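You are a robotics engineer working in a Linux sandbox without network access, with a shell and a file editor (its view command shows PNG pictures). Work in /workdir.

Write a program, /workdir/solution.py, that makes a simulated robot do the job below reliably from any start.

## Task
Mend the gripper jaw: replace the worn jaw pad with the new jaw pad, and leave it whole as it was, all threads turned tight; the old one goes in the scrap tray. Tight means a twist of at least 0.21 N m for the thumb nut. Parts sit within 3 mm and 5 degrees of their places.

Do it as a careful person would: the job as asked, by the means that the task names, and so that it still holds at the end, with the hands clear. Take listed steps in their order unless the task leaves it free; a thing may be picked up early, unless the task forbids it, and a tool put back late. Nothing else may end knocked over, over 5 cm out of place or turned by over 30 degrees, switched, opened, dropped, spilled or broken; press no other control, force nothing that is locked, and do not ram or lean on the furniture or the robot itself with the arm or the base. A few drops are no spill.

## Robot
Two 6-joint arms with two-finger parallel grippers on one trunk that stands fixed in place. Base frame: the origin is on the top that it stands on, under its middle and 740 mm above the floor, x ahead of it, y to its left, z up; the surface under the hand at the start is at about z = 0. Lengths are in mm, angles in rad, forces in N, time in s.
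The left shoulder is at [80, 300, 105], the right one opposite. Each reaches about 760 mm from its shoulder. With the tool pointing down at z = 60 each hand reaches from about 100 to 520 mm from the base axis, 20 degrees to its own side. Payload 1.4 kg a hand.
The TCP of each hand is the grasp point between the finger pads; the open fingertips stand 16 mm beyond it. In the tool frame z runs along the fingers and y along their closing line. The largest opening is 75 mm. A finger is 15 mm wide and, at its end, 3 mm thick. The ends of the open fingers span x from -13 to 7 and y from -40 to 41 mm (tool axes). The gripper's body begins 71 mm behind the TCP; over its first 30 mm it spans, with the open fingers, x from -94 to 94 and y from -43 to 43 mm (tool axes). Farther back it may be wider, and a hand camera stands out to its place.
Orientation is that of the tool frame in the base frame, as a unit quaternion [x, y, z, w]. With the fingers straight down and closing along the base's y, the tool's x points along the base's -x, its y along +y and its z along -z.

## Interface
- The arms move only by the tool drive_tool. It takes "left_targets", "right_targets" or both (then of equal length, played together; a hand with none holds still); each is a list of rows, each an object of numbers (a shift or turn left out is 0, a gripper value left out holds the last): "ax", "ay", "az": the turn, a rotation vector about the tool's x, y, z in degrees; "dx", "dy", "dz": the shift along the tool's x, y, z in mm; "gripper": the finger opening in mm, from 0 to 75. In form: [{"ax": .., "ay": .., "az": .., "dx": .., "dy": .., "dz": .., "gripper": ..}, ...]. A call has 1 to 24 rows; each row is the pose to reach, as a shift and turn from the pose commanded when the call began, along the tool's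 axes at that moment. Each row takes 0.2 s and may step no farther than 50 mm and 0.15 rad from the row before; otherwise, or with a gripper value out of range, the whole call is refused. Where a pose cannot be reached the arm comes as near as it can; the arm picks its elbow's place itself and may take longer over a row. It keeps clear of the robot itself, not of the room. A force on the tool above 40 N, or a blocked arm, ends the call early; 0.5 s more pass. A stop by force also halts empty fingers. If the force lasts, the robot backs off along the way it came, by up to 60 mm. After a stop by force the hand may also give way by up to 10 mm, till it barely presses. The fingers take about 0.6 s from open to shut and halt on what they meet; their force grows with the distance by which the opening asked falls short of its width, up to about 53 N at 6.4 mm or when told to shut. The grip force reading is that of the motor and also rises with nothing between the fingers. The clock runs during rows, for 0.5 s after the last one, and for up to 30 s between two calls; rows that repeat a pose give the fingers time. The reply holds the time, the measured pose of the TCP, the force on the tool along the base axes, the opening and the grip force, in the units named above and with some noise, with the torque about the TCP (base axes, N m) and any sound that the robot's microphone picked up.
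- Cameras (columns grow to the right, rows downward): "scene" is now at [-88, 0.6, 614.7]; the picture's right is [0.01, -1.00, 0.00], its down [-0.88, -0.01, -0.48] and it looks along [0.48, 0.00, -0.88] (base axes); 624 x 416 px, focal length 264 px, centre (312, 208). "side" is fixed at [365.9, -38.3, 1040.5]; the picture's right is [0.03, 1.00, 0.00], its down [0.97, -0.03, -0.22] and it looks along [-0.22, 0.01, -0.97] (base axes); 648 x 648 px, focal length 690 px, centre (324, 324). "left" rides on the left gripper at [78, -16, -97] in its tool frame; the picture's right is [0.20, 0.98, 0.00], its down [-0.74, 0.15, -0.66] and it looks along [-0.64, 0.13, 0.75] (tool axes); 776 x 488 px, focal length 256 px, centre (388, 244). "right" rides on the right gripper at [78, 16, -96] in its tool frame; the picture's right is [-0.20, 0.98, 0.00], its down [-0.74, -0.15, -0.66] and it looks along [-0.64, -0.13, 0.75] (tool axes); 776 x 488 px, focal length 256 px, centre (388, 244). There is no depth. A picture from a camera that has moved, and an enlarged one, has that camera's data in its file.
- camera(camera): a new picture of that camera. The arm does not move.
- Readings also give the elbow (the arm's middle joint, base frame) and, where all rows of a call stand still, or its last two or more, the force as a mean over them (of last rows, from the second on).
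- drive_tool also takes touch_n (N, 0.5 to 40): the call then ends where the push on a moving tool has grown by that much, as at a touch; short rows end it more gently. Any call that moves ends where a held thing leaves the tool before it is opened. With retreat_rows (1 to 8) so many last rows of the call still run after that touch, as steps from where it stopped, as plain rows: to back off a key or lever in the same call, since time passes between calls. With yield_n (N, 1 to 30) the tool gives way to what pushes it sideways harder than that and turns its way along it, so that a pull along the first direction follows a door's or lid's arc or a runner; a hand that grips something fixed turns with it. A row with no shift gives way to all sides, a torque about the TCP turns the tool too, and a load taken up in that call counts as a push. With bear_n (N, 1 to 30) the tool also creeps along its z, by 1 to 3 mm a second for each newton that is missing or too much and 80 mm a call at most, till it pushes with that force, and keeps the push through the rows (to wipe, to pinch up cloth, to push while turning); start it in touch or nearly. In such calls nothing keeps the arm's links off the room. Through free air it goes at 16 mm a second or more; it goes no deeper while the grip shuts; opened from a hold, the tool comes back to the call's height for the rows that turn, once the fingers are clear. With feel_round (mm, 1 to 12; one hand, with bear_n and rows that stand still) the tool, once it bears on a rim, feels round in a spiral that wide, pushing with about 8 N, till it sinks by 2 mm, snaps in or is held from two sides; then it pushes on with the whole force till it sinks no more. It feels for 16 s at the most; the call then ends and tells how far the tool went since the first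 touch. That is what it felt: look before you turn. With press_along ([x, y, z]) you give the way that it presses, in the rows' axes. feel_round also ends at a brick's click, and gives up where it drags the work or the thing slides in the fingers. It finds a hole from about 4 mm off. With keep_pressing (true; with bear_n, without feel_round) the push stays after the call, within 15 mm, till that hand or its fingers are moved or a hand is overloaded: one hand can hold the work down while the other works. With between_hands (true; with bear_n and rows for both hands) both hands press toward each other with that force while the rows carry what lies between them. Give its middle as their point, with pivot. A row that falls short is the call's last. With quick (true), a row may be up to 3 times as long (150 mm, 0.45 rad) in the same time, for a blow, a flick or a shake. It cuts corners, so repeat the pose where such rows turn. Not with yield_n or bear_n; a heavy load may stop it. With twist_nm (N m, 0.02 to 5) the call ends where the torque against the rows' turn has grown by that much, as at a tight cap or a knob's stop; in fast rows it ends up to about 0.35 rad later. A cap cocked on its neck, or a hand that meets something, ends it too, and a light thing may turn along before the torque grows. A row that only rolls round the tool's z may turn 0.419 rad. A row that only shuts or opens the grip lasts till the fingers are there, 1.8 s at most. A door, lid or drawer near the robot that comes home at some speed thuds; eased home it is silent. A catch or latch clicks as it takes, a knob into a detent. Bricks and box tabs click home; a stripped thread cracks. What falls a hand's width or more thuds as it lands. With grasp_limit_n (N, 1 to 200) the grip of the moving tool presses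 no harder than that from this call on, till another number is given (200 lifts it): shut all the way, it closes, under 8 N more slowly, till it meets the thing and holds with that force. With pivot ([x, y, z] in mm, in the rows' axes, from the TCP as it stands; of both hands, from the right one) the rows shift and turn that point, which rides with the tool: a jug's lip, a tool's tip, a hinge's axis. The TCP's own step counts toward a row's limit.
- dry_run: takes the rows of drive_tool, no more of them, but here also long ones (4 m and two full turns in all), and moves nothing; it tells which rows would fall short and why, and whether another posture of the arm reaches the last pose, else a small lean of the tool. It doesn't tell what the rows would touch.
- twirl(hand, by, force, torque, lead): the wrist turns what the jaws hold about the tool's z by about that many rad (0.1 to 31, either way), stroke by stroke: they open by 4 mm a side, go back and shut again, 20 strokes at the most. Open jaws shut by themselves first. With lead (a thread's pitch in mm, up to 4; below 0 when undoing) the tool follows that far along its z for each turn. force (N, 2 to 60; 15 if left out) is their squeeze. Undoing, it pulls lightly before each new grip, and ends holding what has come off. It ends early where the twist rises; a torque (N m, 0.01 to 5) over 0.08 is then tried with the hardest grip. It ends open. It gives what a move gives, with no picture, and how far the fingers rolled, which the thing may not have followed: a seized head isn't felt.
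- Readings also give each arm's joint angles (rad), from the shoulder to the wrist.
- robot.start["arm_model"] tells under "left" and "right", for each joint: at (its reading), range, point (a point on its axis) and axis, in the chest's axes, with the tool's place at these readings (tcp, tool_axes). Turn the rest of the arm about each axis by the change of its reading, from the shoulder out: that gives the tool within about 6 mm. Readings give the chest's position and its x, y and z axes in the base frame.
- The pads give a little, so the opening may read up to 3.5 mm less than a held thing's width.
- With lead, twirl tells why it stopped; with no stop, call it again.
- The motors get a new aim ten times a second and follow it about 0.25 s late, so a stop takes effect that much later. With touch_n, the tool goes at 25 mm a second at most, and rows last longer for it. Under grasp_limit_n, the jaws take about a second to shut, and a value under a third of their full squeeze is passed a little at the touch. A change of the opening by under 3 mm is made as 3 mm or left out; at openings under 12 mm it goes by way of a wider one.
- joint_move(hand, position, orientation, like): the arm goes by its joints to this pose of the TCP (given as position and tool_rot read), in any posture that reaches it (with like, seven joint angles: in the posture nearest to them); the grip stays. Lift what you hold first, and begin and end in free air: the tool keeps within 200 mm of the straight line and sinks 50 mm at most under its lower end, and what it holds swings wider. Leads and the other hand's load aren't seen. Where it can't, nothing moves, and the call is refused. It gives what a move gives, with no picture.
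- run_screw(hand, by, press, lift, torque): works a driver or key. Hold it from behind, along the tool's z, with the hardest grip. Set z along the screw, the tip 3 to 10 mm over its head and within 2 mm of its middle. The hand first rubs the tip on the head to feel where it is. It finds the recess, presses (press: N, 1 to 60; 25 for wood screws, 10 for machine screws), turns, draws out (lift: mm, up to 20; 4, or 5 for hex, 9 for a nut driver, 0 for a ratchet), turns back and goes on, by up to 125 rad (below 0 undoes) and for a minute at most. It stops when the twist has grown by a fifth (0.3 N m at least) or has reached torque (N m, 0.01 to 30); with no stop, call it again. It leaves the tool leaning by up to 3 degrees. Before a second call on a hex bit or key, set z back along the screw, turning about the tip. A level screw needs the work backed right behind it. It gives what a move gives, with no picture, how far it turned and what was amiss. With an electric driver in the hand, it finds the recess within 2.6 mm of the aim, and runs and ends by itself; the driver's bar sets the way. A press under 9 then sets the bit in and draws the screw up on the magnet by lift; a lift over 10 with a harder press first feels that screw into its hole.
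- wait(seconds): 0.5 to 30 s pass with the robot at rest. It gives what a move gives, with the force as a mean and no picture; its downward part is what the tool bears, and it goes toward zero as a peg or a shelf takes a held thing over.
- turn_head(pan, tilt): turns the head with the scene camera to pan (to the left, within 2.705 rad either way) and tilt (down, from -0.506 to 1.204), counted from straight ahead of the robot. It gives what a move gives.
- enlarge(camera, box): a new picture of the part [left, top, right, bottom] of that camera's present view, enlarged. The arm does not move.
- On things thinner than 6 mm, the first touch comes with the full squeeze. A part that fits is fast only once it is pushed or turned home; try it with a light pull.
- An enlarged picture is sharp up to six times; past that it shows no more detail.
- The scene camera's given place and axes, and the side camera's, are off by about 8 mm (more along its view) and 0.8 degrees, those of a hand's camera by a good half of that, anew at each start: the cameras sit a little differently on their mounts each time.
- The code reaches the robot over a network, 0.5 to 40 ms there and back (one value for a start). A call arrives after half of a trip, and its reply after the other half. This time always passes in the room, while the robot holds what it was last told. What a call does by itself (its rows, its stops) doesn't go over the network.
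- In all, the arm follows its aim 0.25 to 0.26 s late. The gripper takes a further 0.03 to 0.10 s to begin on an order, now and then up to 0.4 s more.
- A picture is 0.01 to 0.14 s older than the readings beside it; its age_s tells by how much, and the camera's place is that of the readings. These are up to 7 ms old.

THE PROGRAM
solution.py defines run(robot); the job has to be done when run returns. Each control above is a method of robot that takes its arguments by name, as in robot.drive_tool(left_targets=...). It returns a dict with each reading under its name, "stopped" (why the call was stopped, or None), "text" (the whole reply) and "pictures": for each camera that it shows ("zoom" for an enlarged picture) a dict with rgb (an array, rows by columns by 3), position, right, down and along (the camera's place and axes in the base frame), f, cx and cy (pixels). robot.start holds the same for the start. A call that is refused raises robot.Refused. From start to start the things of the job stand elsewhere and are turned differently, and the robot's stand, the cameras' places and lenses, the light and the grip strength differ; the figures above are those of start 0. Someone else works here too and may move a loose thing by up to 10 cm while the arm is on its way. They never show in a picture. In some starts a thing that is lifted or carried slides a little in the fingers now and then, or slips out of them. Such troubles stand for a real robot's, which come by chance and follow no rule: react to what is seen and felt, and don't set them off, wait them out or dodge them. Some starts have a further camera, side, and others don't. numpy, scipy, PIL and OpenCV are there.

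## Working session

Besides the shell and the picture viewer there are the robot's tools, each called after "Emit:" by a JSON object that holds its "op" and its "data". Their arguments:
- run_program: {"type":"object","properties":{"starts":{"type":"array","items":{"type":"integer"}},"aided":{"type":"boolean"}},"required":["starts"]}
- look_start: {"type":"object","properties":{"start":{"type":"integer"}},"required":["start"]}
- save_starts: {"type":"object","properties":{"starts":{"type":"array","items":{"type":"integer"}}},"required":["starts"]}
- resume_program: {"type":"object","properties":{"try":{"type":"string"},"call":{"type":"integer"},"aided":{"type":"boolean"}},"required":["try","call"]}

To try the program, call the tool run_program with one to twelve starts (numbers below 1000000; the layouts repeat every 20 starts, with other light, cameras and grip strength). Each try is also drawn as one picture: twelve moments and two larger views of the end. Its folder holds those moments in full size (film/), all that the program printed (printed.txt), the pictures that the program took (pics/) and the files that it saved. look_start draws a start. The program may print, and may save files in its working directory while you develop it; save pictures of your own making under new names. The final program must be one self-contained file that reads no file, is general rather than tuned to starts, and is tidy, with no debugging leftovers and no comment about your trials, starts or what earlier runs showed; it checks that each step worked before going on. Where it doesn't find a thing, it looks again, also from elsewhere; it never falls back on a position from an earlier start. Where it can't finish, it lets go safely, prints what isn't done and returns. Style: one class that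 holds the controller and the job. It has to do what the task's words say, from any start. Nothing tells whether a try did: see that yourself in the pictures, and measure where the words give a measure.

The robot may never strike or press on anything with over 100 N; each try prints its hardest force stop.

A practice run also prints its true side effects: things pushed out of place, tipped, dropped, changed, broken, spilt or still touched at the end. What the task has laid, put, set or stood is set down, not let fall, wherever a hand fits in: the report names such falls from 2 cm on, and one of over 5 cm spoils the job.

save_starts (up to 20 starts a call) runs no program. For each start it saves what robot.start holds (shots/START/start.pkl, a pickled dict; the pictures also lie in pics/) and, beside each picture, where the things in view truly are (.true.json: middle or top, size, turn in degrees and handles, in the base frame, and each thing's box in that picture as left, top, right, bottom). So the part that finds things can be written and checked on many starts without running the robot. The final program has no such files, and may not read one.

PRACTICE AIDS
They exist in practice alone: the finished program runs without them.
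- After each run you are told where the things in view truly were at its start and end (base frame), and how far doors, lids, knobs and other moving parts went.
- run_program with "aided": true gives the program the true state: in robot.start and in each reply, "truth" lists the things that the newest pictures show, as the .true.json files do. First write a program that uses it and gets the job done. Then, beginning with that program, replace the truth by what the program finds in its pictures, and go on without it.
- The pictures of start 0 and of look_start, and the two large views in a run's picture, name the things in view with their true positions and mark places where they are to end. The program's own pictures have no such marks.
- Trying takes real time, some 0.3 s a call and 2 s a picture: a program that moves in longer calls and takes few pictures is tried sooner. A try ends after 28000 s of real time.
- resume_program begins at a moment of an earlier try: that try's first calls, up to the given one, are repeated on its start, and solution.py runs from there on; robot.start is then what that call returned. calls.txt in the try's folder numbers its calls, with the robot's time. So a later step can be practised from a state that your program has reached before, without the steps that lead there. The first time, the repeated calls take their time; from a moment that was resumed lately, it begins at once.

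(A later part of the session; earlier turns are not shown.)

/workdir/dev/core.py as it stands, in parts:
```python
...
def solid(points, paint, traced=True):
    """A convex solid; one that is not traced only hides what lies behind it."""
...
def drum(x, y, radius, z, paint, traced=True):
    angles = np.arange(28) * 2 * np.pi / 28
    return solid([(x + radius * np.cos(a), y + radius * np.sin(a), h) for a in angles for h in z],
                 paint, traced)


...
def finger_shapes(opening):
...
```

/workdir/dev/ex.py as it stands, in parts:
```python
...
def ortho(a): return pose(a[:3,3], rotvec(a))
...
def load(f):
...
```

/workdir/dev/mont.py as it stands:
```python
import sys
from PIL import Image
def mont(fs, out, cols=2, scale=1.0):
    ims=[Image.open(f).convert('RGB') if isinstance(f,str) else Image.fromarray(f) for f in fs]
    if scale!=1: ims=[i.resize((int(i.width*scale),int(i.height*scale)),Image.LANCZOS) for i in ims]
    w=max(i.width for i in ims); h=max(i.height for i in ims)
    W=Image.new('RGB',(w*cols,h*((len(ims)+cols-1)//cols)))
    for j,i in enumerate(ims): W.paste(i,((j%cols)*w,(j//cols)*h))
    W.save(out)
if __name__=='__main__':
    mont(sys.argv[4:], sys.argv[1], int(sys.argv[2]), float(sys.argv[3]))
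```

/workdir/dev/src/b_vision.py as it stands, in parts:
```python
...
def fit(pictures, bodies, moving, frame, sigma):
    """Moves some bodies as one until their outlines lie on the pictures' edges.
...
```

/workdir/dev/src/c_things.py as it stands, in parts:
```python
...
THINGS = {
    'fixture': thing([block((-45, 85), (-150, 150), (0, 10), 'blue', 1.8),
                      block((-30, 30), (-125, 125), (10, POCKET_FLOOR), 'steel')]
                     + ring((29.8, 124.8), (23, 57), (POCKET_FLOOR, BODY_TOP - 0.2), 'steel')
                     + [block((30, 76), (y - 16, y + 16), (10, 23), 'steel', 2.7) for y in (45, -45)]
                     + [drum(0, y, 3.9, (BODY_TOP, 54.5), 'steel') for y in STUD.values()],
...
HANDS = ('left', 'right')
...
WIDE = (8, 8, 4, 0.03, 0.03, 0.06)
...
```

View /tmp/a.png

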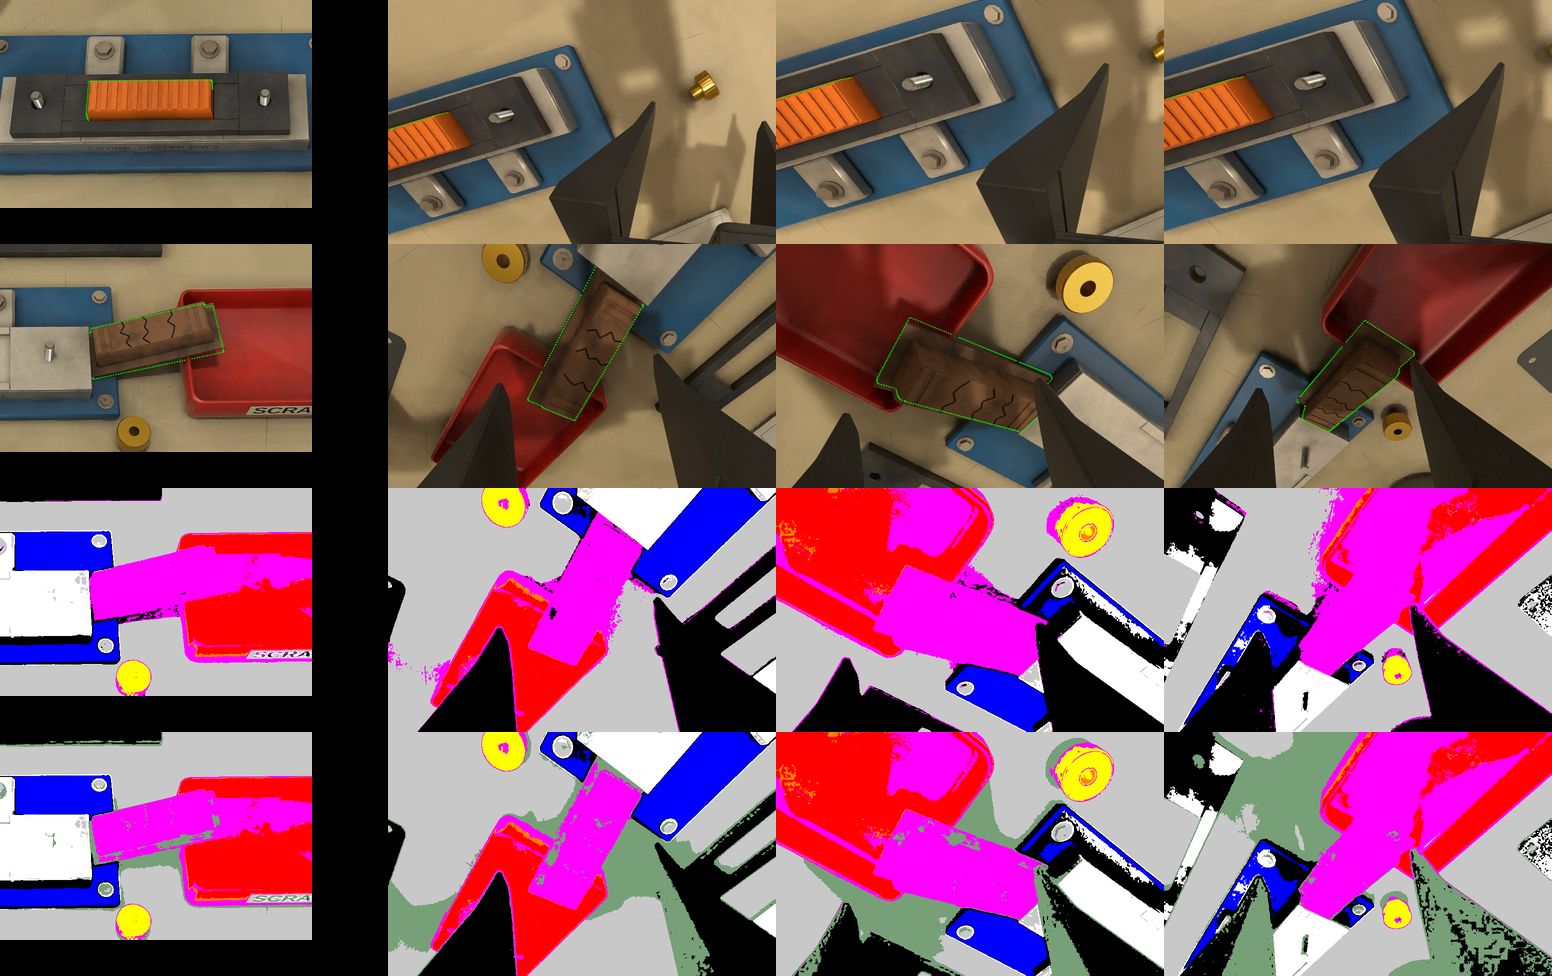

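```bash
cd /workdir/dev; grep -E '^(77[0-9]|78[0-9]|79[0-9]) ' ../runs/027_start7/log.txt | cut -c1-330; grep -h -E 'out of reach|stopped|Stopped|fall short' ../runs/027_start*/log.txt | sed -E 's/F \[.*w [0-9.]+//' | cut -c1-260 | awk 'NR%2==1' | head -50; python - <<'E'
import pickle,numpy as np
s=pickle.load(open('/workdir/shots/0/start.pkl','rb')); print(np.round(s['arm_model']['left']['range'],2))
E
```

```text
772 t1018 cruise<examine<examine l x10 {'g': 75} at [243.87 317.02 101.36] yaw 153 sl 24 F [2.2, -0.7, 0.1] M [0.03, -0.01, -0.06] w 74.4 left hand out of reach, approached as far as the arm can: row 1 (row 1: joint 4 at its end (1 is at the shoulder); short by 10.0 mm and 0.052 rad)
775 t1020 cruise<examine<examine l x19 {'g': 75} at [243.51 318.38 101.18] yaw 154 sl 24 F [1.0, 0.0, -0.1] M [0.0, -0.04, 0.0] w 74.4 left hand out of reach, approached as far as the arm can: row 1 (row 1: joint 4 at its end (1 is at the shoulder); short by 24.0 mm and 0.105 rad)
778 t1023 cruise<rest<use l x11  at [243.34 320.08 102.03] yaw 154 sl 24 F [3.7, -2.2, -0.5] M [0.12, 0.07, 0.01] w 74.4 left hand out of reach, approached as far as the arm can: row 1 (row 1: joint 4 at its end (1 is at the shoulder); short by 18.0 mm and 0.122 rad)
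786 t1026 line<rise<cruise l x3  at [243.46 320.18 102.85] yaw 154 sl 23 F [-0.3, 0.2, -0.3] M [-0.02, -0.01, -0.01] w 74.4 left hand out of reach, approached as far as the arm can: row 1 (row 1: joint 4 at its end (1 is at the shoulder); short by 18.0 mm and 0.0 rad)
787 t1027 cruise<examine<examine l x20 {'g': 75} at [243.69 319.76 103.49] yaw 154 sl 23 F [0.9, 0.0, -0.5] M [0.01, 0.02, -0.01] w 74.4 left hand out of reach, approached as far as the arm can: row 1 (row 1: joint 4 at its end (1 is at the shoulder); short by 27.0 mm and 0.07 rad)
790 t1029 line<rise<cruise l x2  at [243.36 320.58 103.03] yaw 154 sl 23 F [0.8, 0.4, -1.0] M [-0.01, -0.03, -0.03] w 74.4 left hand out of reach, approached as far as the arm can: row 1 (row 1: joint 4 at its end (1 is at the shoulder); short by 25.0 mm and 0.0 rad)
791 t1029 cruise<examine<examine l x15 {'g': 75} at [243.16 320.68 103.23] yaw 154 sl 23 F [0.0, -0.1, -0.7] M [0.03, -0.02, 0.0] w 74.4 left hand out of reach, approached as far as the arm can: row 1 (row 1: joint 4 at its end (1 is at the shoulder); short by 27.0 mm and 0.017 rad)
794 t1032 line<rise<cruise l x2  at [243.04 320.38 103.3 ] yaw 154 sl 23 F [-0.2, 0.2, -0.6] M [0.0, -0.01, 0.03] w 74.4 left hand out of reach, approached as far as the arm can: row 1 (row 1: joint 4 at its end (1 is at the shoulder); short by 24.0 mm and 0.0 rad)
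795 t1033 cruise<examine<examine l x24 {'g': 75} at [242.67 320.16 104.02] yaw 154 sl 23 F [-2.8, 1.9, -1.3] M [0.01, -0.02, 0.01] w 74.4 left hand out of reach, approached as far as the arm can: row 1 (row 1: joint 4 at its end (1 is at the shoulder); short by 24.0 mm and 0.017 rad)
798 t1037 cruise<rest<use l x11  at [241.6  325.26 105.65] yaw 156 sl 22 F [0.2, -0.4, -1.0] M [0.03, 0.0, -0.02] w 74.4 left hand out of reach, approached as far as the arm can: row 1 (row 1: joint 4 at its end (1 is at the shoulder); short by 14.0 mm and 0.105 rad)
136 t229 line<unscrew<take l x6 {'touch_n': 9} at [252.74  60.64  67.85] yaw -135 sl 0  (left hand): the force on the tool changed by as much as was asked; the commanded pose now lies on the row's line, as far along as th
265 t455 line<unscrew<take r x6 {'touch_n': 9} at [ 256.8  -120.09   69.22] yaw -41 sl 0  (right hand): the force on the tool changed by as much as was asked; the commanded pose now lies on the row's line, as far along as t
355 t571 cruise<examine<examine r x22 {'g': 75} at [ 199.16 -465.14  171.83] yaw 130 sl 0 : joint 4 at its end (1 is at the shoulder); short by 24.0 mm and 0.017 rad)
359 t574 cruise<examine<examine r x12 {'g': 75} at [ 199.15 -464.25  172.12] yaw 130 sl 0 : joint 4 at its end (1 is at the shoulder); short by 38.0 mm and 0.035 rad)
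363 t576 cruise<examine<examine r x20 {'g': 75} at [ 199.13 -464.54  172.21] yaw 130 sl 0 : joint 4 at its end (1 is at the shoulder); short by 44.0 mm and 0.035 rad)
370 t582 cruise<examine<examine l x22 {'g': 75} at [198.33 466.05 172.31] yaw -130 sl 1 : joint 4 at its end (1 is at the shoulder); short by 31.0 mm and 0.122 rad)
374 t584 cruise<examine<examine l x14 {'g': 75} at [198.34 465.84 172.41] yaw -130 sl 1 : joint 4 at its end (1 is at the shoulder); short by 38.0 mm and 0.035 rad)
378 t587 cruise<examine<examine l x24 {'g': 75} at [198.34 465.73 172.91] yaw -130 sl 1 : joint 4 at its end (1 is at the shoulder); short by 34.0 mm and 0.017 rad)
409 dry_run left hand would fall short: row 10, 11 (row 10: joint 4 at its end (1 is at the shoulder); short by 29.0 mm and 0.07 rad; another posture of the arm r
437 t670 cruise<examine<examine r x22 {'g': 75} at [ 200.59 -463.79  169.76] yaw 130 sl 1 : joint 4 at its end (1 is at the shoulder); short by 28.0 mm and 0.017 rad)
441 t672 cruise<examine<examine r x12 {'g': 75} at [ 200.9  -464.08  170.25] yaw 130 sl 1 : joint 4 at its end (1 is at the shoulder); short by 42.0 mm and 0.035 rad)
445 t675 cruise<examine<examine r x21 {'g': 75} at [ 201.   -463.88  170.85] yaw 130 sl 0 : joint 4 at its end (1 is at the shoulder); short by 34.0 mm and 0.035 rad)
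452 t681 cruise<examine<examine l x24 {'g': 75} at [199.07 464.15 172.75] yaw -130 sl 0 : joint 4 at its end (1 is at the shoulder); short by 39.0 mm and 0.07 rad)
456 t684 cruise<examine<examine l x14 {'g': 75} at [198.76 464.74 172.93] yaw -130 sl 1 : joint 4 at its end (1 is at the shoulder); short by 44.0 mm and 0.035 rad)
460 t686 cruise<examine<examine l x24 {'g': 75} at [198.85 464.95 173.43] yaw -130 sl 1 : joint 4 at its end (1 is at the shoulder); short by 43.0 mm and 0.017 rad)
487 t727 cruise<examine<examine r x24 {'g': 75} at [ 199.48 -463.22  170.37] yaw 130 sl 0 : joint 4 at its end (1 is at the shoulder); short by 27.0 mm and 0.0 rad)
491 t730 cruise<examine<examine r x22 {'g': 75} at [ 200.   -463.    170.67] yaw 130 sl 0 : joint 4 at its end (1 is at the shoulder); short by 35.0 mm and 0.087 rad)
495 t732 cruise<examine<examine r x24 {'g': 75} at [ 200.31 -462.8   171.18] yaw 130 sl 0 : joint 4 at its end (1 is at the shoulder); short by 32.0 mm and 0.122 rad)
536 t780 cruise<examine<examine r x23 {'g': 75} at [ 196.1  -464.1   168.59] yaw 130 sl 0 : joint 4 at its end (1 is at the shoulder); short by 40.0 mm and 0.035 rad)
540 t783 cruise<examine<examine r x12 {'g': 75} at [ 197.35 -464.28  169.83] yaw 130 sl 1 : joint 4 at its end (1 is at the shoulder); short by 41.0 mm and 0.035 rad)
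544 t786 cruise<examine<examine r x21 {'g': 75} at [ 197.52 -463.58  170.92] yaw 130 sl 1 : joint 4 at its end (1 is at the shoulder); short by 33.0 mm and 0.035 rad)
551 t792 cruise<examine<examine l x22 {'g': 75} at [195.9  465.94 170.28] yaw -130 sl 0 : joint 4 at its end (1 is at the shoulder); short by 44.0 mm and 0.122 rad)
555 t795 cruise<examine<examine l x14 {'g': 75} at [195.9  466.14 170.58] yaw -130 sl 0 : joint 4 at its end (1 is at the shoulder); short by 40.0 mm and 0.035 rad)
559 t797 cruise<examine<examine l x24 {'g': 75} at [195.9  466.13 171.67] yaw -130 sl 0 : joint 4 at its end (1 is at the shoulder); short by 32.0 mm and 0.0 rad)
591 t848 cruise<examine<examine r x24 {'g': 75} at [245.75 -30.04 162.94] yaw -177 sl 1 : joint 4 at its end (1 is at the shoulder); short by 4.0 mm and 0.105 rad)
652 t936 cruise<examine<examine r x22 {'g': 75} at [ 198.57 -465.46  167.1 ] yaw 130 sl 0 : joint 4 at its end (1 is at the shoulder); short by 27.0 mm and 0.017 rad)
656 t938 cruise<examine<examine r x12 {'g': 75} at [ 198.75 -465.97  167.68] yaw 130 sl 0 : joint 4 at its end (1 is at the shoulder); short by 35.0 mm and 0.035 rad)
660 t941 cruise<examine<examine r x24 {'g': 75} at [ 199.17 -465.75  168.8 ] yaw 130 sl 0 : joint 4 at its end (1 is at the shoulder); short by 44.0 mm and 0.035 rad)
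667 t947 cruise<examine<examine l x22 {'g': 75} at [197.98 466.77 171.48] yaw -130 sl 0 : joint 4 at its end (1 is at the shoulder); short by 37.0 mm and 0.122 rad)
671 t949 cruise<examine<examine l x14 {'g': 75} at [198.27 466.89 172.79] yaw -130 sl 0 : joint 4 at its end (1 is at the shoulder); short by 37.0 mm and 0.035 rad)
675 t952 cruise<examine<examine l x24 {'g': 75} at [198.36 467.1  172.79] yaw -130 sl 1 : joint 4 at its end (1 is at the shoulder); short by 35.0 mm and 0.017 rad)
709 t1002 cruise<examine<examine r x24 {'g': 75} at [242.2  -26.79 162.73] yaw 173 sl 0 : joint 4 at its end (1 is at the shoulder); short by 6.0 mm and 0.105 rad)
748 t1049 cruise<rest<draw_back r x18  at [ 379.2  -308.05  176.59] yaw 111 sl 10 : joint 4 at its end (1 is at the shoulder); short by 21.0 mm and 0.035 rad)
755 t1053 cruise<rest<draw_back r x19  at [ 386.6  -326.67  173.44] yaw 100 sl 10 : joint 4 at its end (1 is at the shoulder); short by 25.0 mm and 0.052 rad)
762 t1057 cruise<rest<draw_back r x19  at [ 392.25 -338.92  170.36] yaw 95 sl 10 : joint 4 at its end (1 is at the shoulder); short by 28.0 mm and 0.052 rad)
770 t1061 cruise<rest<draw_back r x19  at [ 391.54 -339.55  172.39] yaw 95 sl 10 : joint 4 at its end (1 is at the shoulder); short by 26.0 mm and 0.052 rad)
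777 t1065 cruise<rest<draw_back r x19  at [ 391.14 -341.99  174.76] yaw 94 sl 10 : joint 4 at its end (1 is at the shoulder); short by 25.0 mm and 0.052 rad)
129 t220 line<unscrew<take l x6 {'touch_n': 9} at [197.29 158.07  69.44] yaw -129 sl 0  (left hand): the force on the tool changed by as much as was asked; the commanded pose now lies on the row's line, as far along as th
666 t887 line<rise<take l x3  at [344.86  62.85  77.73] yaw 90 sl 1  (left hand): the held thing left the tool; the commanded pose is now the measured one
758 t1011 cruise<approach<approach l x12  at [244.73 315.    99.44] yaw 152 sl 25 : joint 4 at its end (1 is at the shoulder); short by 9.0 mm and 0.052 rad)
769 t1016 cruise<examine<examine l x12 {'g': 75} at [244.25 317.   100.1 ] yaw 153 sl 24 : joint 4 at its end (1 is at the shoulder); short by 24.0 mm and 0.07 rad)
775 t1020 cruise<examine<examine l x19 {'g': 75} at [243.51 318.38 101.18] yaw 154 sl 24 : joint 4 at its end (1 is at the shoulder); short by 24.0 mm and 0.105 rad)
786 t1026 line<rise<cruise l x3  at [243.46 320.18 102.85] yaw 154 sl 23 : joint 4 at its end (1 is at the shoulder); short by 18.0 mm and 0.0 rad)
790 t1029 line<rise<cruise l x2  at [243.36 320.58 103.03] yaw 154 sl 23 : joint 4 at its end (1 is at the shoulder); short by 25.0 mm and 0.0 rad)
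794 t1032 line<rise<cruise l x2  at [243.04 320.38 103.3 ] yaw 154 sl 23 : joint 4 at its end (1 is at the shoulder); short by 24.0 mm and 0.0 rad)
798 t1037 cruise<rest<use l x11  at [241.6  325.26 105.65] yaw 156 sl 22 : joint 4 at its end (1 is at the shoulder); short by 14.0 mm and 0.105 rad)
802 t1040 cruise<examine<examine l x19 {'g': 75} at [241.7  325.06 105.65] yaw 156 sl 22 : joint 4 at its end (1 is at the shoulder); short by 26.0 mm and 0.07 rad)
806 t1042 cruise<examine<examine l x16 {'g': 75} at [242.48 324.39 106.63] yaw 156 sl 22 : joint 4 at its end (1 is at the shoulder); short by 26.0 mm and 0.017 rad)
810 t1046 cruise<examine<examine l x24 {'g': 75} at [242.74 324.58 107.18] yaw 156 sl 21 : joint 4 at its end (1 is at the shoulder); short by 43.0 mm and 0.035 rad)
819 dry_run left hand would fall short: row 2, 3, 4, 5, 6 (row 2: joint 4 at its end (1 is at the shoulder); short by 1.0 mm and 0.052 rad; another posture of the
[[-2.58  3.02]
 [-1.54  2.06]
 [ 0.    0.  ]
 [ 0.03  3.05]
 [-1.54  1.54]
 [ 0.03  3.11]
 [-2.06  2.06]]
```

```bash
cd /workdir/dev; grep -h 'fit tray' ../runs/025_*/log.txt ../runs/022_*/log.txt | cut -c7-190 | awk 'NR<=50'
```

```text
[15] fit tray share 0.62 moved [-2.82 -2.26 -6.81] [ 0.47  1.1  -0.64] sd [0.87 0.94 1.52] centre [ 189.51 -374.41   10.69] tilt [ 1.09 -0.48] yaw -0.6 TRUE ([210.0, -370.0, 18.0], -90
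[15] fit tray share 0.63 moved [ 0.34 -0.45 -0.65] [-0.19  0.46 -0.1 ] sd [0.74 0.76 1.21] centre [ 190.   -374.8    10.03] tilt [ 1.55 -0.29] yaw -0.7 TRUE ([210.0, -370.0, 18.0], -90
[15] fit tray share 0.74 moved [-4.68  4.   -3.94] [-0.68  1.99 -0.8 ] sd [0.62 0.48 0.89] centre [ 301.93 -280.79   13.55] tilt [2.   0.67] yaw -0.8 TRUE ([310.0, -270.0, 18.0], -90.0
[15] fit tray share 0.76 moved [-0.22  0.15  0.23] [-0.34  0.74  0.05] sd [0.62 0.42 0.8 ] centre [ 301.93 -280.54   13.77] tilt [2.74 1.  ] yaw -0.8 TRUE ([310.0, -270.0, 18.0], -90.0
[15] fit tray share 0.78 moved [-1.71  1.05 -5.62] [ 0.28  0.58 -0.01] sd [0.6  0.57 0.97] centre [ 259.46 -320.04   11.88] tilt [ 0.58 -0.28] yaw -0.0 TRUE ([260.0, -320.0, 18.0], -90
[15] fit tray share 0.77 moved [ 0.2  -0.21 -0.34] [-0.08  0.19 -0.05] sd [0.57 0.53 0.89] centre [ 259.71 -320.23   11.53] tilt [ 0.76 -0.2 ] yaw -0.1 TRUE ([260.0, -320.0, 18.0], -90
[15] fit tray share 0.71 moved [ 0.17 -0.97 -7.71] [ 0.56  0.64 -0.7 ] sd [0.62 0.66 1.06] centre [ 243.36 -337.14    9.79] tilt [ 0.64 -0.56] yaw -0.7 TRUE ([260.0, -320.0, 18.0], -90
[15] fit tray share 0.72 moved [-0.13  0.27  0.31] [-0.06  0.32 -0.07] sd [0.56 0.57 0.9 ] centre [ 243.33 -336.86   10.09] tilt [ 0.96 -0.51] yaw -0.8 TRUE ([260.0, -320.0, 18.0], -90
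[15] fit tray share 0.92 moved [-1.45 -0.24 -7.17] [-0.25  1.77 -0.28] sd [0.66 0.46 0.92] centre [ 326.09 -276.16   10.32] tilt [1.77 0.25] yaw -0.3 TRUE ([310.0, -270.0, 18.0], -90.0
[15] fit tray share 0.90 moved [-0.1   0.    0.06] [-0.1   0.29 -0.02] sd [0.64 0.42 0.83] centre [ 326.08 -276.12   10.37] tilt [2.06 0.35] yaw -0.3 TRUE ([310.0, -270.0, 18.0], -90.0
[15] fit tray share 0.78 moved [-0.86  2.2  -6.84] [ 0.43  1.51 -0.17] sd [0.71 0.64 1.02] centre [ 317.6  -372.93   10.66] tilt [ 1.51 -0.43] yaw -0.2 TRUE ([310.0, -370.0, 18.0], -90
[15] fit tray share 0.82 moved [ 0.38 -0.54 -0.7 ] [-0.42  0.63 -0.  ] sd [0.7  0.61 0.93] centre [ 318.17 -373.34    9.95] tilt [ 2.14 -0.01] yaw -0.2 TRUE ([310.0, -370.0, 18.0], -90
[15] fit tray share 0.82 moved [ 0.34  0.81 -6.45] [ 0.48  0.94 -0.44] sd [0.64 0.67 1.04] centre [ 255.63 -365.34   11.04] tilt [ 0.93 -0.48] yaw -0.4 TRUE ([260.0, -370.0, 18.0], -90
[15] fit tray share 0.83 moved [ 0.24 -0.27 -0.4 ] [-0.13  0.35 -0.1 ] sd [0.6  0.6  0.92] centre [ 255.98 -365.57   10.64] tilt [ 1.28 -0.36] yaw -0.5 TRUE ([260.0, -370.0, 18.0], -90
[15] fit tray share 0.75 moved [-0.04  1.07 -7.79] [1.01 0.14 0.44] sd [0.63 0.58 1.  ] centre [ 267.   -311.24    9.71] tilt [ 0.14 -1.01] yaw 0.4 TRUE ([260.0, -320.0, 18.0], -90.0, 
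[15] fit tray share 0.68 moved [ 0.23 -0.19 -0.31] [ 0.06  0.01 -0.02] sd [0.59 0.56 0.91] centre [ 267.24 -311.44    9.4 ] tilt [ 0.16 -1.06] yaw 0.4 TRUE ([260.0, -320.0, 18.0], -90.
[15] fit tray share 0.90 moved [-1.88  0.75 -5.61] [-0.5   2.08 -0.24] sd [0.67 0.48 0.94] centre [ 313.76 -278.1    11.88] tilt [2.08 0.49] yaw -0.2 TRUE ([310.0, -270.0, 18.0], -90.0
[15] fit tray share 0.85 moved [-0.17  0.08  0.15] [-0.2   0.4  -0.08] sd [0.66 0.44 0.84] centre [ 313.71 -277.96   12.02] tilt [2.48 0.69] yaw -0.3 TRUE ([310.0, -270.0, 18.0], -90.0
[18] fit tray share 0.79 moved [-0.35  1.16 -6.64] [ 0.33  1.39 -0.12] sd [0.72 0.67 1.03] centre [ 318.07 -370.95   10.85] tilt [ 1.39 -0.34] yaw -0.1 TRUE ([310.0, -370.0, 18.0], -90
[18] fit tray share 0.77 moved [ 0.31 -0.55 -0.64] [-0.33  0.67  0.12] sd [0.72 0.63 0.95] centre [ 318.58 -371.39   10.21] tilt [2.06 0.  ] yaw -0.0 TRUE ([310.0, -370.0, 18.0], -90.0
[15] fit tray share 0.57 moved [-0.86  2.39 -6.18] [ 0.22  0.47 -0.47] sd [0.57 0.52 0.88] centre [ 257.28 -312.67   11.32] tilt [ 0.47 -0.22] yaw -0.5 TRUE ([260.0, -320.0, 18.0], -90
[15] fit tray share 0.63 moved [ 0.26 -0.23 -0.37] [-0.07  0.19 -0.1 ] sd [0.54 0.48 0.81] centre [ 257.6  -312.88   10.95] tilt [ 0.66 -0.15] yaw -0.6 TRUE ([260.0, -320.0, 18.0], -90
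[15] fit tray share 0.86 moved [ 2.54  1.48 -8.77] [ 0.06  0.39 -0.21] sd [0.57 0.4  0.92] centre [ 260.66 -217.54    8.73] tilt [ 0.39 -0.06] yaw -0.2 TRUE ([260.0, -220.0, 18.0], -90
[15] fit tray share 0.85 moved [ 0.26 -0.2  -0.48] [-0.12  0.06 -0.04] sd [0.53 0.36 0.83] centre [ 260.94 -217.7     8.25] tilt [0.45 0.06] yaw -0.3 TRUE ([260.0, -220.0, 18.0], -90.0
[15] fit tray share 0.67 moved [-1.42  0.46 -5.77] [ 0.52 -0.11  1.54] sd [0.64 0.58 0.99] centre [ 274.55 -317.7    11.72] tilt [-0.1  -0.52] yaw 1.5 TRUE ([260.0, -320.0, 18.0], -90.
[15] fit tray share 0.66 moved [ 0.21 -0.2  -0.31] [ 0.08 -0.11  0.04] sd [0.56 0.54 0.89] centre [ 274.73 -317.92   11.42] tilt [-0.21 -0.6 ] yaw 1.6 TRUE ([260.0, -320.0, 18.0], -90.
[316] fit tray share 0.96 moved [-4.13  3.38  2.79] [-1.39 -0.11 -0.34] sd [0.3  0.19 0.3 ] centre [ 270.56 -314.11   14.2 ] tilt [-0.32  0.79] yaw 1.3 TRUE ([260.0, -320.0, 18.0], -90
[15] fit tray share 0.91 moved [-0.38  0.54 -6.74] [-0.47  1.87 -0.1 ] sd [0.58 0.39 0.82] centre [ 318.19 -266.32   10.75] tilt [1.87 0.47] yaw -0.1 TRUE ([310.0, -270.0, 18.0], -90.0
[15] fit tray share 0.89 moved [ 0.18 -0.25 -0.38] [-0.22  0.13 -0.15] sd [0.59 0.38 0.78] centre [ 318.41 -266.5    10.37] tilt [2.   0.69] yaw -0.3 TRUE ([310.0, -270.0, 18.0], -90.0
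[327] fit tray share 0.80 moved [-6.67  6.41  1.88] [ 0.7  -1.29  0.12] sd [0.23 0.14 0.21] centre [ 311.35 -260.31   12.27] tilt [ 0.71 -0.01] yaw -0.1 TRUE ([310.0, -270.0, 18.0], -9
[15] fit tray share 0.64 moved [-2.76 -2.26 -6.76] [ 0.49  1.07 -0.57] sd [0.82 0.89 1.44] centre [ 189.56 -374.41   10.73] tilt [ 1.06 -0.5 ] yaw -0.6 TRUE ([210.0, -370.0, 18.0], -90
[15] fit tray share 0.64 moved [ 0.19 -0.3  -0.48] [-0.19  0.34 -0.04] sd [0.71 0.73 1.17] centre [ 189.86 -374.65   10.25] tilt [ 1.41 -0.3 ] yaw -0.6 TRUE ([210.0, -370.0, 18.0], -90
[137] fit tray share 0.64 moved [ 0.54 -0.57 -0.91] [-0.23  0.26 -0.13] sd [0.91 0.92 1.48] centre [ 190.48 -375.15    9.33] tilt [ 1.66 -0.07] yaw -0.7 TRUE ([210.0, -370.0, 18.0], -9
[137] fit tray share 0.64 moved [ 0.15 -0.19 -0.28] [-0.12  0.15 -0.05] sd [0.77 0.77 1.23] centre [ 190.68 -375.31    9.05] tilt [1.81 0.04] yaw -0.8 TRUE ([210.0, -370.0, 18.0], -90.
[138] fit tray share 0.64 moved [-5.69 -2.26 -6.78] [ 0.45  1.12 -6.61] sd [0.71 0.96 1.43] centre [ 189.64 -374.41   10.71] tilt [ 1.09 -0.51] yaw -0.6 TRUE ([210.0, -370.0, 18.0], -9
[138] fit tray share 0.64 moved [ 0.19 -0.32 -0.48] [-0.18  0.44 -0.06] sd [0.72 0.75 1.19] centre [ 189.96 -374.68   10.23] tilt [ 1.52 -0.33] yaw -0.7 TRUE ([210.0, -370.0, 18.0], -9
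[283] fit tray share 0.57 moved [-0.73  0.48  1.  ] [-0.36  0.85  0.01] sd [1.12 1.   1.77] centre [ 189.49 -374.09   11.22] tilt [2.37 0.03] yaw -0.7 TRUE ([210.0, -370.0, 18.0], -90.
[283] fit tray share 0.57 moved [-0.22  0.05  0.3 ] [-0.16  0.44 -0.07] sd [0.88 0.77 1.34] centre [ 189.4  -373.99   11.51] tilt [2.81 0.19] yaw -0.7 TRUE ([210.0, -370.0, 18.0], -90.
[284] fit tray share 0.59 moved [-3.46 -1.67 -5.8 ] [ 0.21  1.54 -0.57] sd [1.08 1.04 1.83] centre [ 189.01 -373.74   11.69] tilt [ 1.54 -0.22] yaw -0.6 TRUE ([210.0, -370.0, 18.0], -9
[284] fit tray share 0.56 moved [-0.06 -0.21 -0.03] [-0.24  0.88 -0.05] sd [0.85 0.77 1.34] centre [ 189.22 -373.88   11.65] tilt [2.42 0.02] yaw -0.6 TRUE ([210.0, -370.0, 18.0], -90.
[295] fit tray share 0.52 moved [ 0.26 -0.35 -0.47] [-0.2   0.21 -0.14] sd [1.29 1.09 1.94] centre [ 189.73 -374.28   11.04] tilt [3.02 0.38] yaw -0.9 TRUE ([210.0, -370.0, 18.0], -90.
[295] fit tray share 0.49 moved [-0.01 -0.03  0.  ] [-0.06  0.11 -0.02] sd [0.99 0.84 1.46] centre [ 189.75 -374.29   11.03] tilt [3.14 0.44] yaw -0.9 TRUE ([210.0, -370.0, 18.0], -90.
[296] fit tray share 0.57 moved [-3.26 -1.86 -6.11] [ 0.19  1.51 -0.63] sd [1.07 1.02 1.81] centre [ 189.2  -373.92   11.39] tilt [ 1.51 -0.2 ] yaw -0.6 TRUE ([210.0, -370.0, 18.0], -9
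[296] fit tray share 0.55 moved [-0.11 -0.14  0.01] [-0.26  0.82 -0.02] sd [0.86 0.77 1.35] centre [ 189.35 -373.98   11.38] tilt [2.33 0.06] yaw -0.7 TRUE ([210.0, -370.0, 18.0], -90.
[308] fit tray share 0.53 moved [ 0.33 -0.44 -0.57] [-0.2   0.26 -0.14] sd [1.36 1.16 2.04] centre [ 189.82 -374.37   10.93] tilt [3.07 0.38] yaw -0.9 TRUE ([210.0, -370.0, 18.0], -90.
[308] fit tray share 0.52 moved [ 0.03 -0.08 -0.08] [-0.09  0.12 -0.04] sd [0.99 0.84 1.46] centre [ 189.89 -374.42   10.85] tilt [3.19 0.47] yaw -0.9 TRUE ([210.0, -370.0, 18.0], -90.
[309] fit tray share 0.59 moved [-3.2  -1.9  -6.19] [ 0.17  1.53 -0.65] sd [1.05 1.   1.78] centre [ 189.26 -373.96   11.3 ] tilt [ 1.53 -0.18] yaw -0.6 TRUE ([210.0, -370.0, 18.0], -9
[309] fit tray share 0.58 moved [-0.12 -0.14  0.  ] [-0.26  0.8  -0.02] sd [0.85 0.76 1.34] centre [ 189.39 -374.02   11.3 ] tilt [2.33 0.09] yaw -0.7 TRUE ([210.0, -370.0, 18.0], -90.
[320] fit tray share 0.54 moved [ 0.57 -0.71 -0.95] [-0.3   0.44 -0.22] sd [1.27 1.1  1.94] centre [ 190.1  -374.64   10.34] tilt [2.77 0.37] yaw -0.9 TRUE ([210.0, -370.0, 18.0], -90.
[320] fit tray share 0.52 moved [-0.09  0.01  0.09] [-0.1   0.21 -0.02] sd [0.98 0.84 1.47] centre [ 190.07 -374.59   10.43] tilt [2.98 0.48] yaw -0.9 TRUE ([210.0, -370.0, 18.0], -90.
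```

```bash
cd /workdir/dev; ls ../runs/02[2-7]_*/fit_*_0_tray.pkl ../runs/02[2-7]_*/fit_*_1_tray.pkl 2>/dev/null | wc -l; python - <<'E'
import json
print([x for x in json.load(open('/workdir/shots/0/pics/000_scene.true.json'))['things'] if 'tray' in x['name']] if True else 0)
E
ls ../runs/027_start7/*tray* ../runs/025_start11/*tray* ../runs/022_start0/*tray* | head -30;  python vf.py 027_start0 1.25 2 39:1 39:1r 027_start7/469 027_start7/469r
```

```text
191
[{'name': 'scrap tray', 'centre': [260.0, -320.0, 18.0], 'size': [170.0, 110.0, 35.0], 'yaw': -90.0, 'tilt': 0, 'foot_top_z': [0.0, 35.0], 'box': [394, 182, 462, 223]}]
../runs/022_start0/fit_0015_0_tray.pkl
../runs/022_start0/fit_0015_1_tray.pkl
../runs/022_start0/fit_0316_2_tray.pkl
../runs/022_start0/state_before_worn_pad_tray.pkl
../runs/027_start7/fit_0039_0_tray.pkl
../runs/027_start7/fit_0039_1_tray.pkl
../runs/027_start7/fit_0148_0_tray.pkl
../runs/027_start7/fit_0148_1_tray.pkl
../runs/027_start7/fit_0149_0_tray.pkl
../runs/027_start7/fit_0149_1_tray.pkl
../runs/027_start7/fit_0281_0_tray.pkl
../runs/027_start7/fit_0281_1_tray.pkl
../runs/027_start7/fit_0282_0_tray.pkl
../runs/027_start7/fit_0282_1_tray.pkl
../runs/027_start7/fit_0330_0_tray.pkl
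../runs/027_start7/fit_0330_1_tray.pkl
../runs/027_start7/fit_0331_0_tray.pkl
../runs/027_start7/fit_0331_1_tray.pkl
../runs/027_start7/fit_0420_0_tray.pkl
../runs/027_start7/fit_0420_1_tray.pkl
../runs/027_start7/fit_0421_0_tray.pkl
../runs/027_start7/fit_0421_1_tray.pkl
../runs/027_start7/fit_0466_2_tray.pkl
../runs/027_start7/fit_0509_0_tray.pkl
../runs/027_start7/fit_0509_1_tray.pkl
../runs/027_start7/fit_0510_0_tray.pkl
../runs/027_start7/fit_0510_1_tray.pkl
../runs/027_start7/fit_0621_0_tray.pkl
../runs/027_start7/fit_0621_1_tray.pkl
../runs/027_start7/fit_0622_0_tray.pklls: cannot access '../runs/025_start11/*tray*': No such file or directory
Traceback (most recent call last):
  File "/workdir/dev/vf.py", line 23, in <module>
    f=sorted(glob.glob(f'/workdir/runs/{r}/fit_{int(n):04d}_{k}_*'))[-1]
      ~~~~~~~~~~~~~~~~~~~~~~~~~~~~~~~~~~~~~~~~~~~~~~~~~~~~~~~~~~~~~~^^^^
IndexError: list index out of range
```

```bash
cd /workdir/dev; python vf.py 027_start0 1.05 2 39:1 39:1r 027_start7/466:2 027_start7/466:2r;  ls ../runs/0*/fit_*_[12]_tray.pkl | sed 's/.*runs.//' | awk -F/ '{c[$1]++} END{for(k in c) printf "%s:%d ",k,c[k]}'
```

```text
027_start0:21 026_start0:1 023_start5:3 022_start5:13 022_start6:2 022_start13:2 018_start0:1 011_start5:3 022_start7:2 018_start1:1 023_start25:3 018_start11:1 011_start7:11 026_start11:1 022_start9:3 026_start5:1 023_start45:3 018_start13:1 012_start9:1 011_start9:3 018_start5:1 027_start7:22 026_start7:1 018_start6:1 022_start0:2 018_start7:1 022_start1:2 012_start0:1 011_start0:6 018_start9:1 023_start11:1 022_start11:19 
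```

View /tmp/a.png

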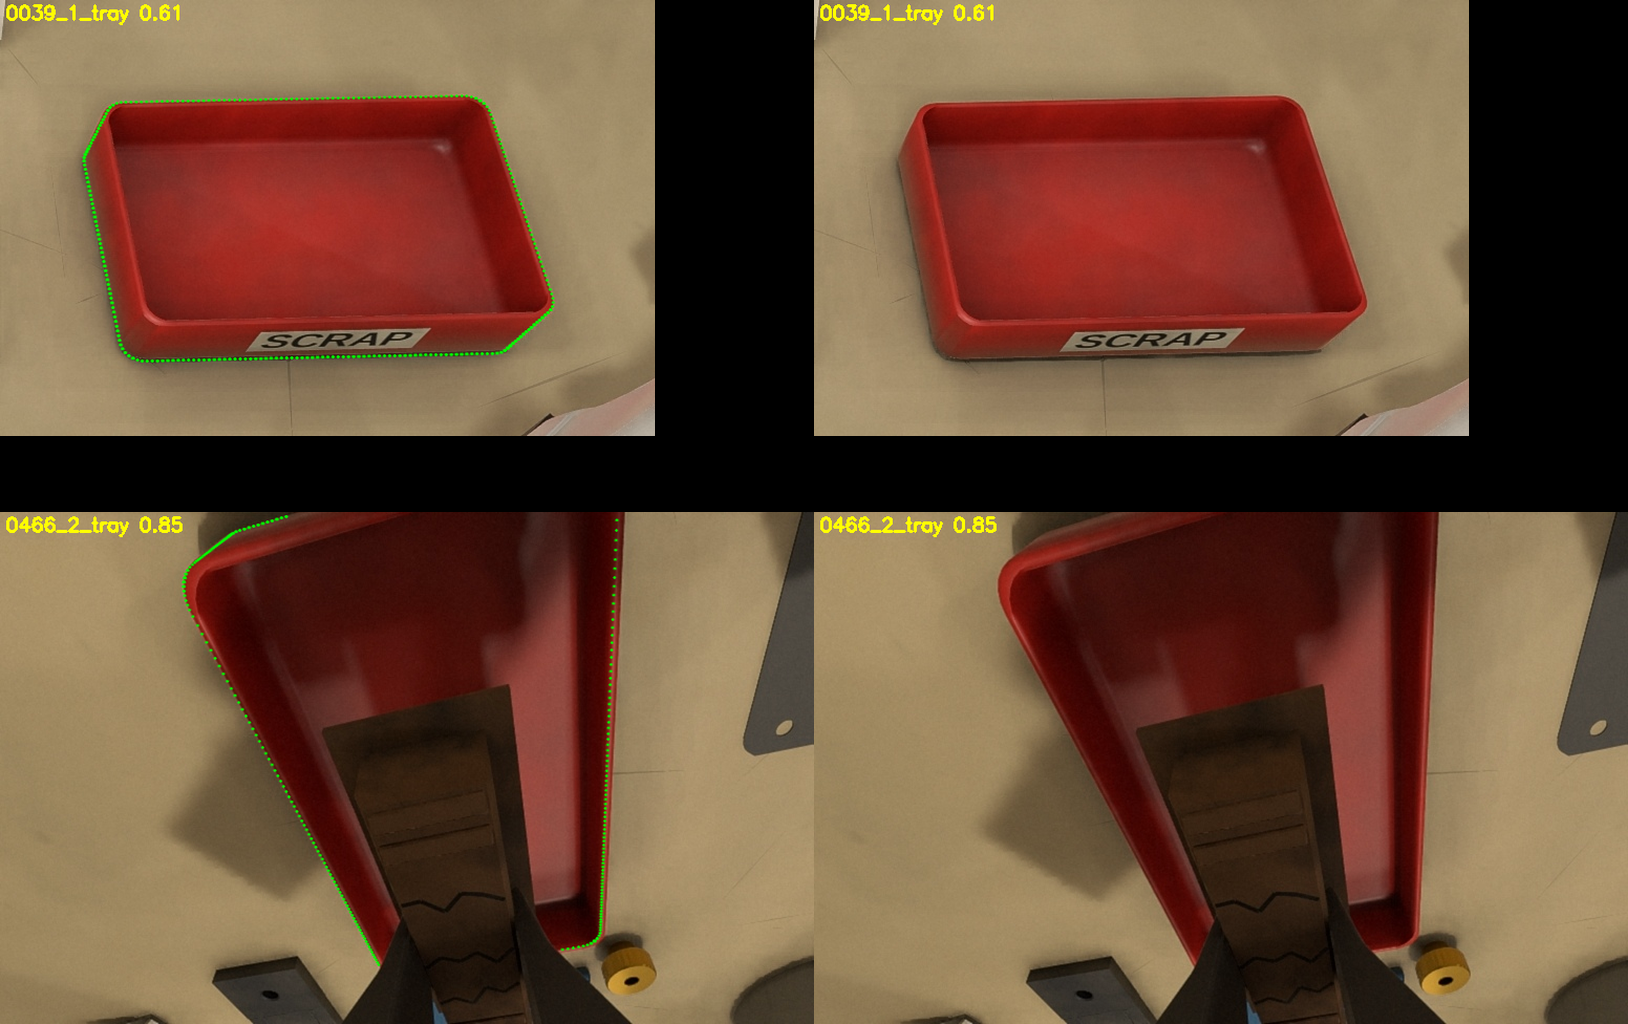

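```bash
cd /workdir/dev; cat > t7.py <<'E'
from ex import *
fs=[sorted(glob.glob(d+'/fit_*_1_tray.pkl'))[0] for d in sorted(glob.glob('/workdir/runs/02[2367]_*')) if glob.glob(d+'/fit_*_1_tray.pkl')]
fs+=glob.glob('/workdir/runs/02[27]_*/fit_*_2_tray.pkl')
D=[]
for f in fs:
    ps,b,mv,fr,sg,m,sh,tr=pickle.load(open(f,'rb'))
    for p in ps: p['rgb']=cv2.imdecode(p['rgb'],1); p['hands']={h:(finger_shapes(w),a) for h,(w,a) in p.get('hands',{}).items()}; p['pose']=ortho(p['pose'])
    D.append((ps,{k:(finger_shapes(w) if k in HANDS else THINGS[k].shapes,ortho(a)) for k,(a,w) in b.items() if k!='leaflet'},ortho(m@b['tray'][0])))
def shapes(z0,z1,r):
    rim = np.vstack([drum(x, y, r, (z0, z1), 'red')['points'] for x in (-46, 46) for y in (-76, 76)])
    walls = [rim[k * rim[:, axis] > limit] for axis, limit in ((0, 51), (1, 81)) for k in (1, -1)]
    corners = [rim[(j * rim[:, 0] > 49) & (k * rim[:, 1] > 79)] for j in (1, -1) for k in (1, -1)]
    return [solid(points, 'red') for points in walls + corners + [np.minimum(rim,[99,99,4.5])]]
for z0,z1,r in eval(sys.argv[1]):
    S=shapes(z0,z1,r); o=[];z=[]
    for ps,b,at in D:
        m,sh,_=fit(ps,{**b,'tray':(S,at)},['tray'],at,WIDE); o.append(sh); z.append((m@at)[2,3])
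    print(z0,z1,r,' '.join('%.2f'%s for s in o),'mean %.3f z %.1f'%(np.mean(o),np.mean(z)))
E
(python t7.py "[(0,35,9),(2,35,9),(3.5,35,9),(2,34,9)]" > /tmp/o1 & python t7.py "[(3.5,34,9),(2,34.5,8.5),(3.5,34.5,8.5),(3.5,34,8)]" > /tmp/o2; wait); cat /tmp/o1 /tmp/o2
```

```text
0 35 9 0.71 0.86 0.61 0.90 0.95 0.77 0.60 0.81 0.58 0.62 0.69 0.82 0.70 0.61 0.78 0.67 0.69 0.61 0.78 0.98 0.98 0.84 0.96 mean 0.763 z -6.7
2 35 9 0.68 0.92 0.61 0.92 0.69 0.84 0.63 0.82 0.58 0.71 0.73 0.85 0.64 0.62 0.78 0.65 0.68 0.64 0.78 0.98 0.98 0.85 0.96 mean 0.762 z -5.7
3.5 35 9 0.65 0.96 0.62 0.92 0.71 0.91 0.66 0.75 0.61 0.65 0.83 0.84 0.62 0.61 0.83 0.72 0.64 0.67 0.82 0.98 0.98 0.83 0.96 mean 0.772 z -5.1
2 34 9 0.60 0.95 0.63 0.94 0.71 0.86 0.64 0.90 0.60 0.74 0.80 0.82 0.63 0.62 0.83 0.69 0.57 0.65 0.88 0.98 0.98 0.84 0.96 mean 0.775 z -4.3
3.5 34 9 0.62 0.99 0.62 0.94 0.73 0.92 0.68 0.93 0.63 0.72 0.78 0.88 0.61 0.62 0.84 0.73 0.62 0.70 0.88 0.98 0.98 0.88 0.96 mean 0.791 z -3.8
2 34.5 8.5 0.63 0.93 0.62 0.94 0.71 0.86 0.64 0.89 0.64 0.72 0.80 0.82 0.60 0.62 0.84 0.69 0.56 0.63 0.82 0.98 0.98 0.84 0.96 mean 0.770 z -2.4
3.5 34.5 8.5 0.62 1.00 0.61 0.94 0.74 0.92 0.69 0.92 0.64 0.62 0.82 0.88 0.60 0.60 0.84 0.73 0.63 0.69 0.81 0.98 0.98 0.87 0.96 mean 0.787 z -2.1
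3.5 34 8 0.64 0.95 0.62 0.94 0.72 0.88 0.66 0.94 0.61 0.69 0.82 0.92 0.59 0.60 0.83 0.73 0.62 0.67 0.80 0.98 0.93 0.94 0.93 mean 0.784 z 1.3
```

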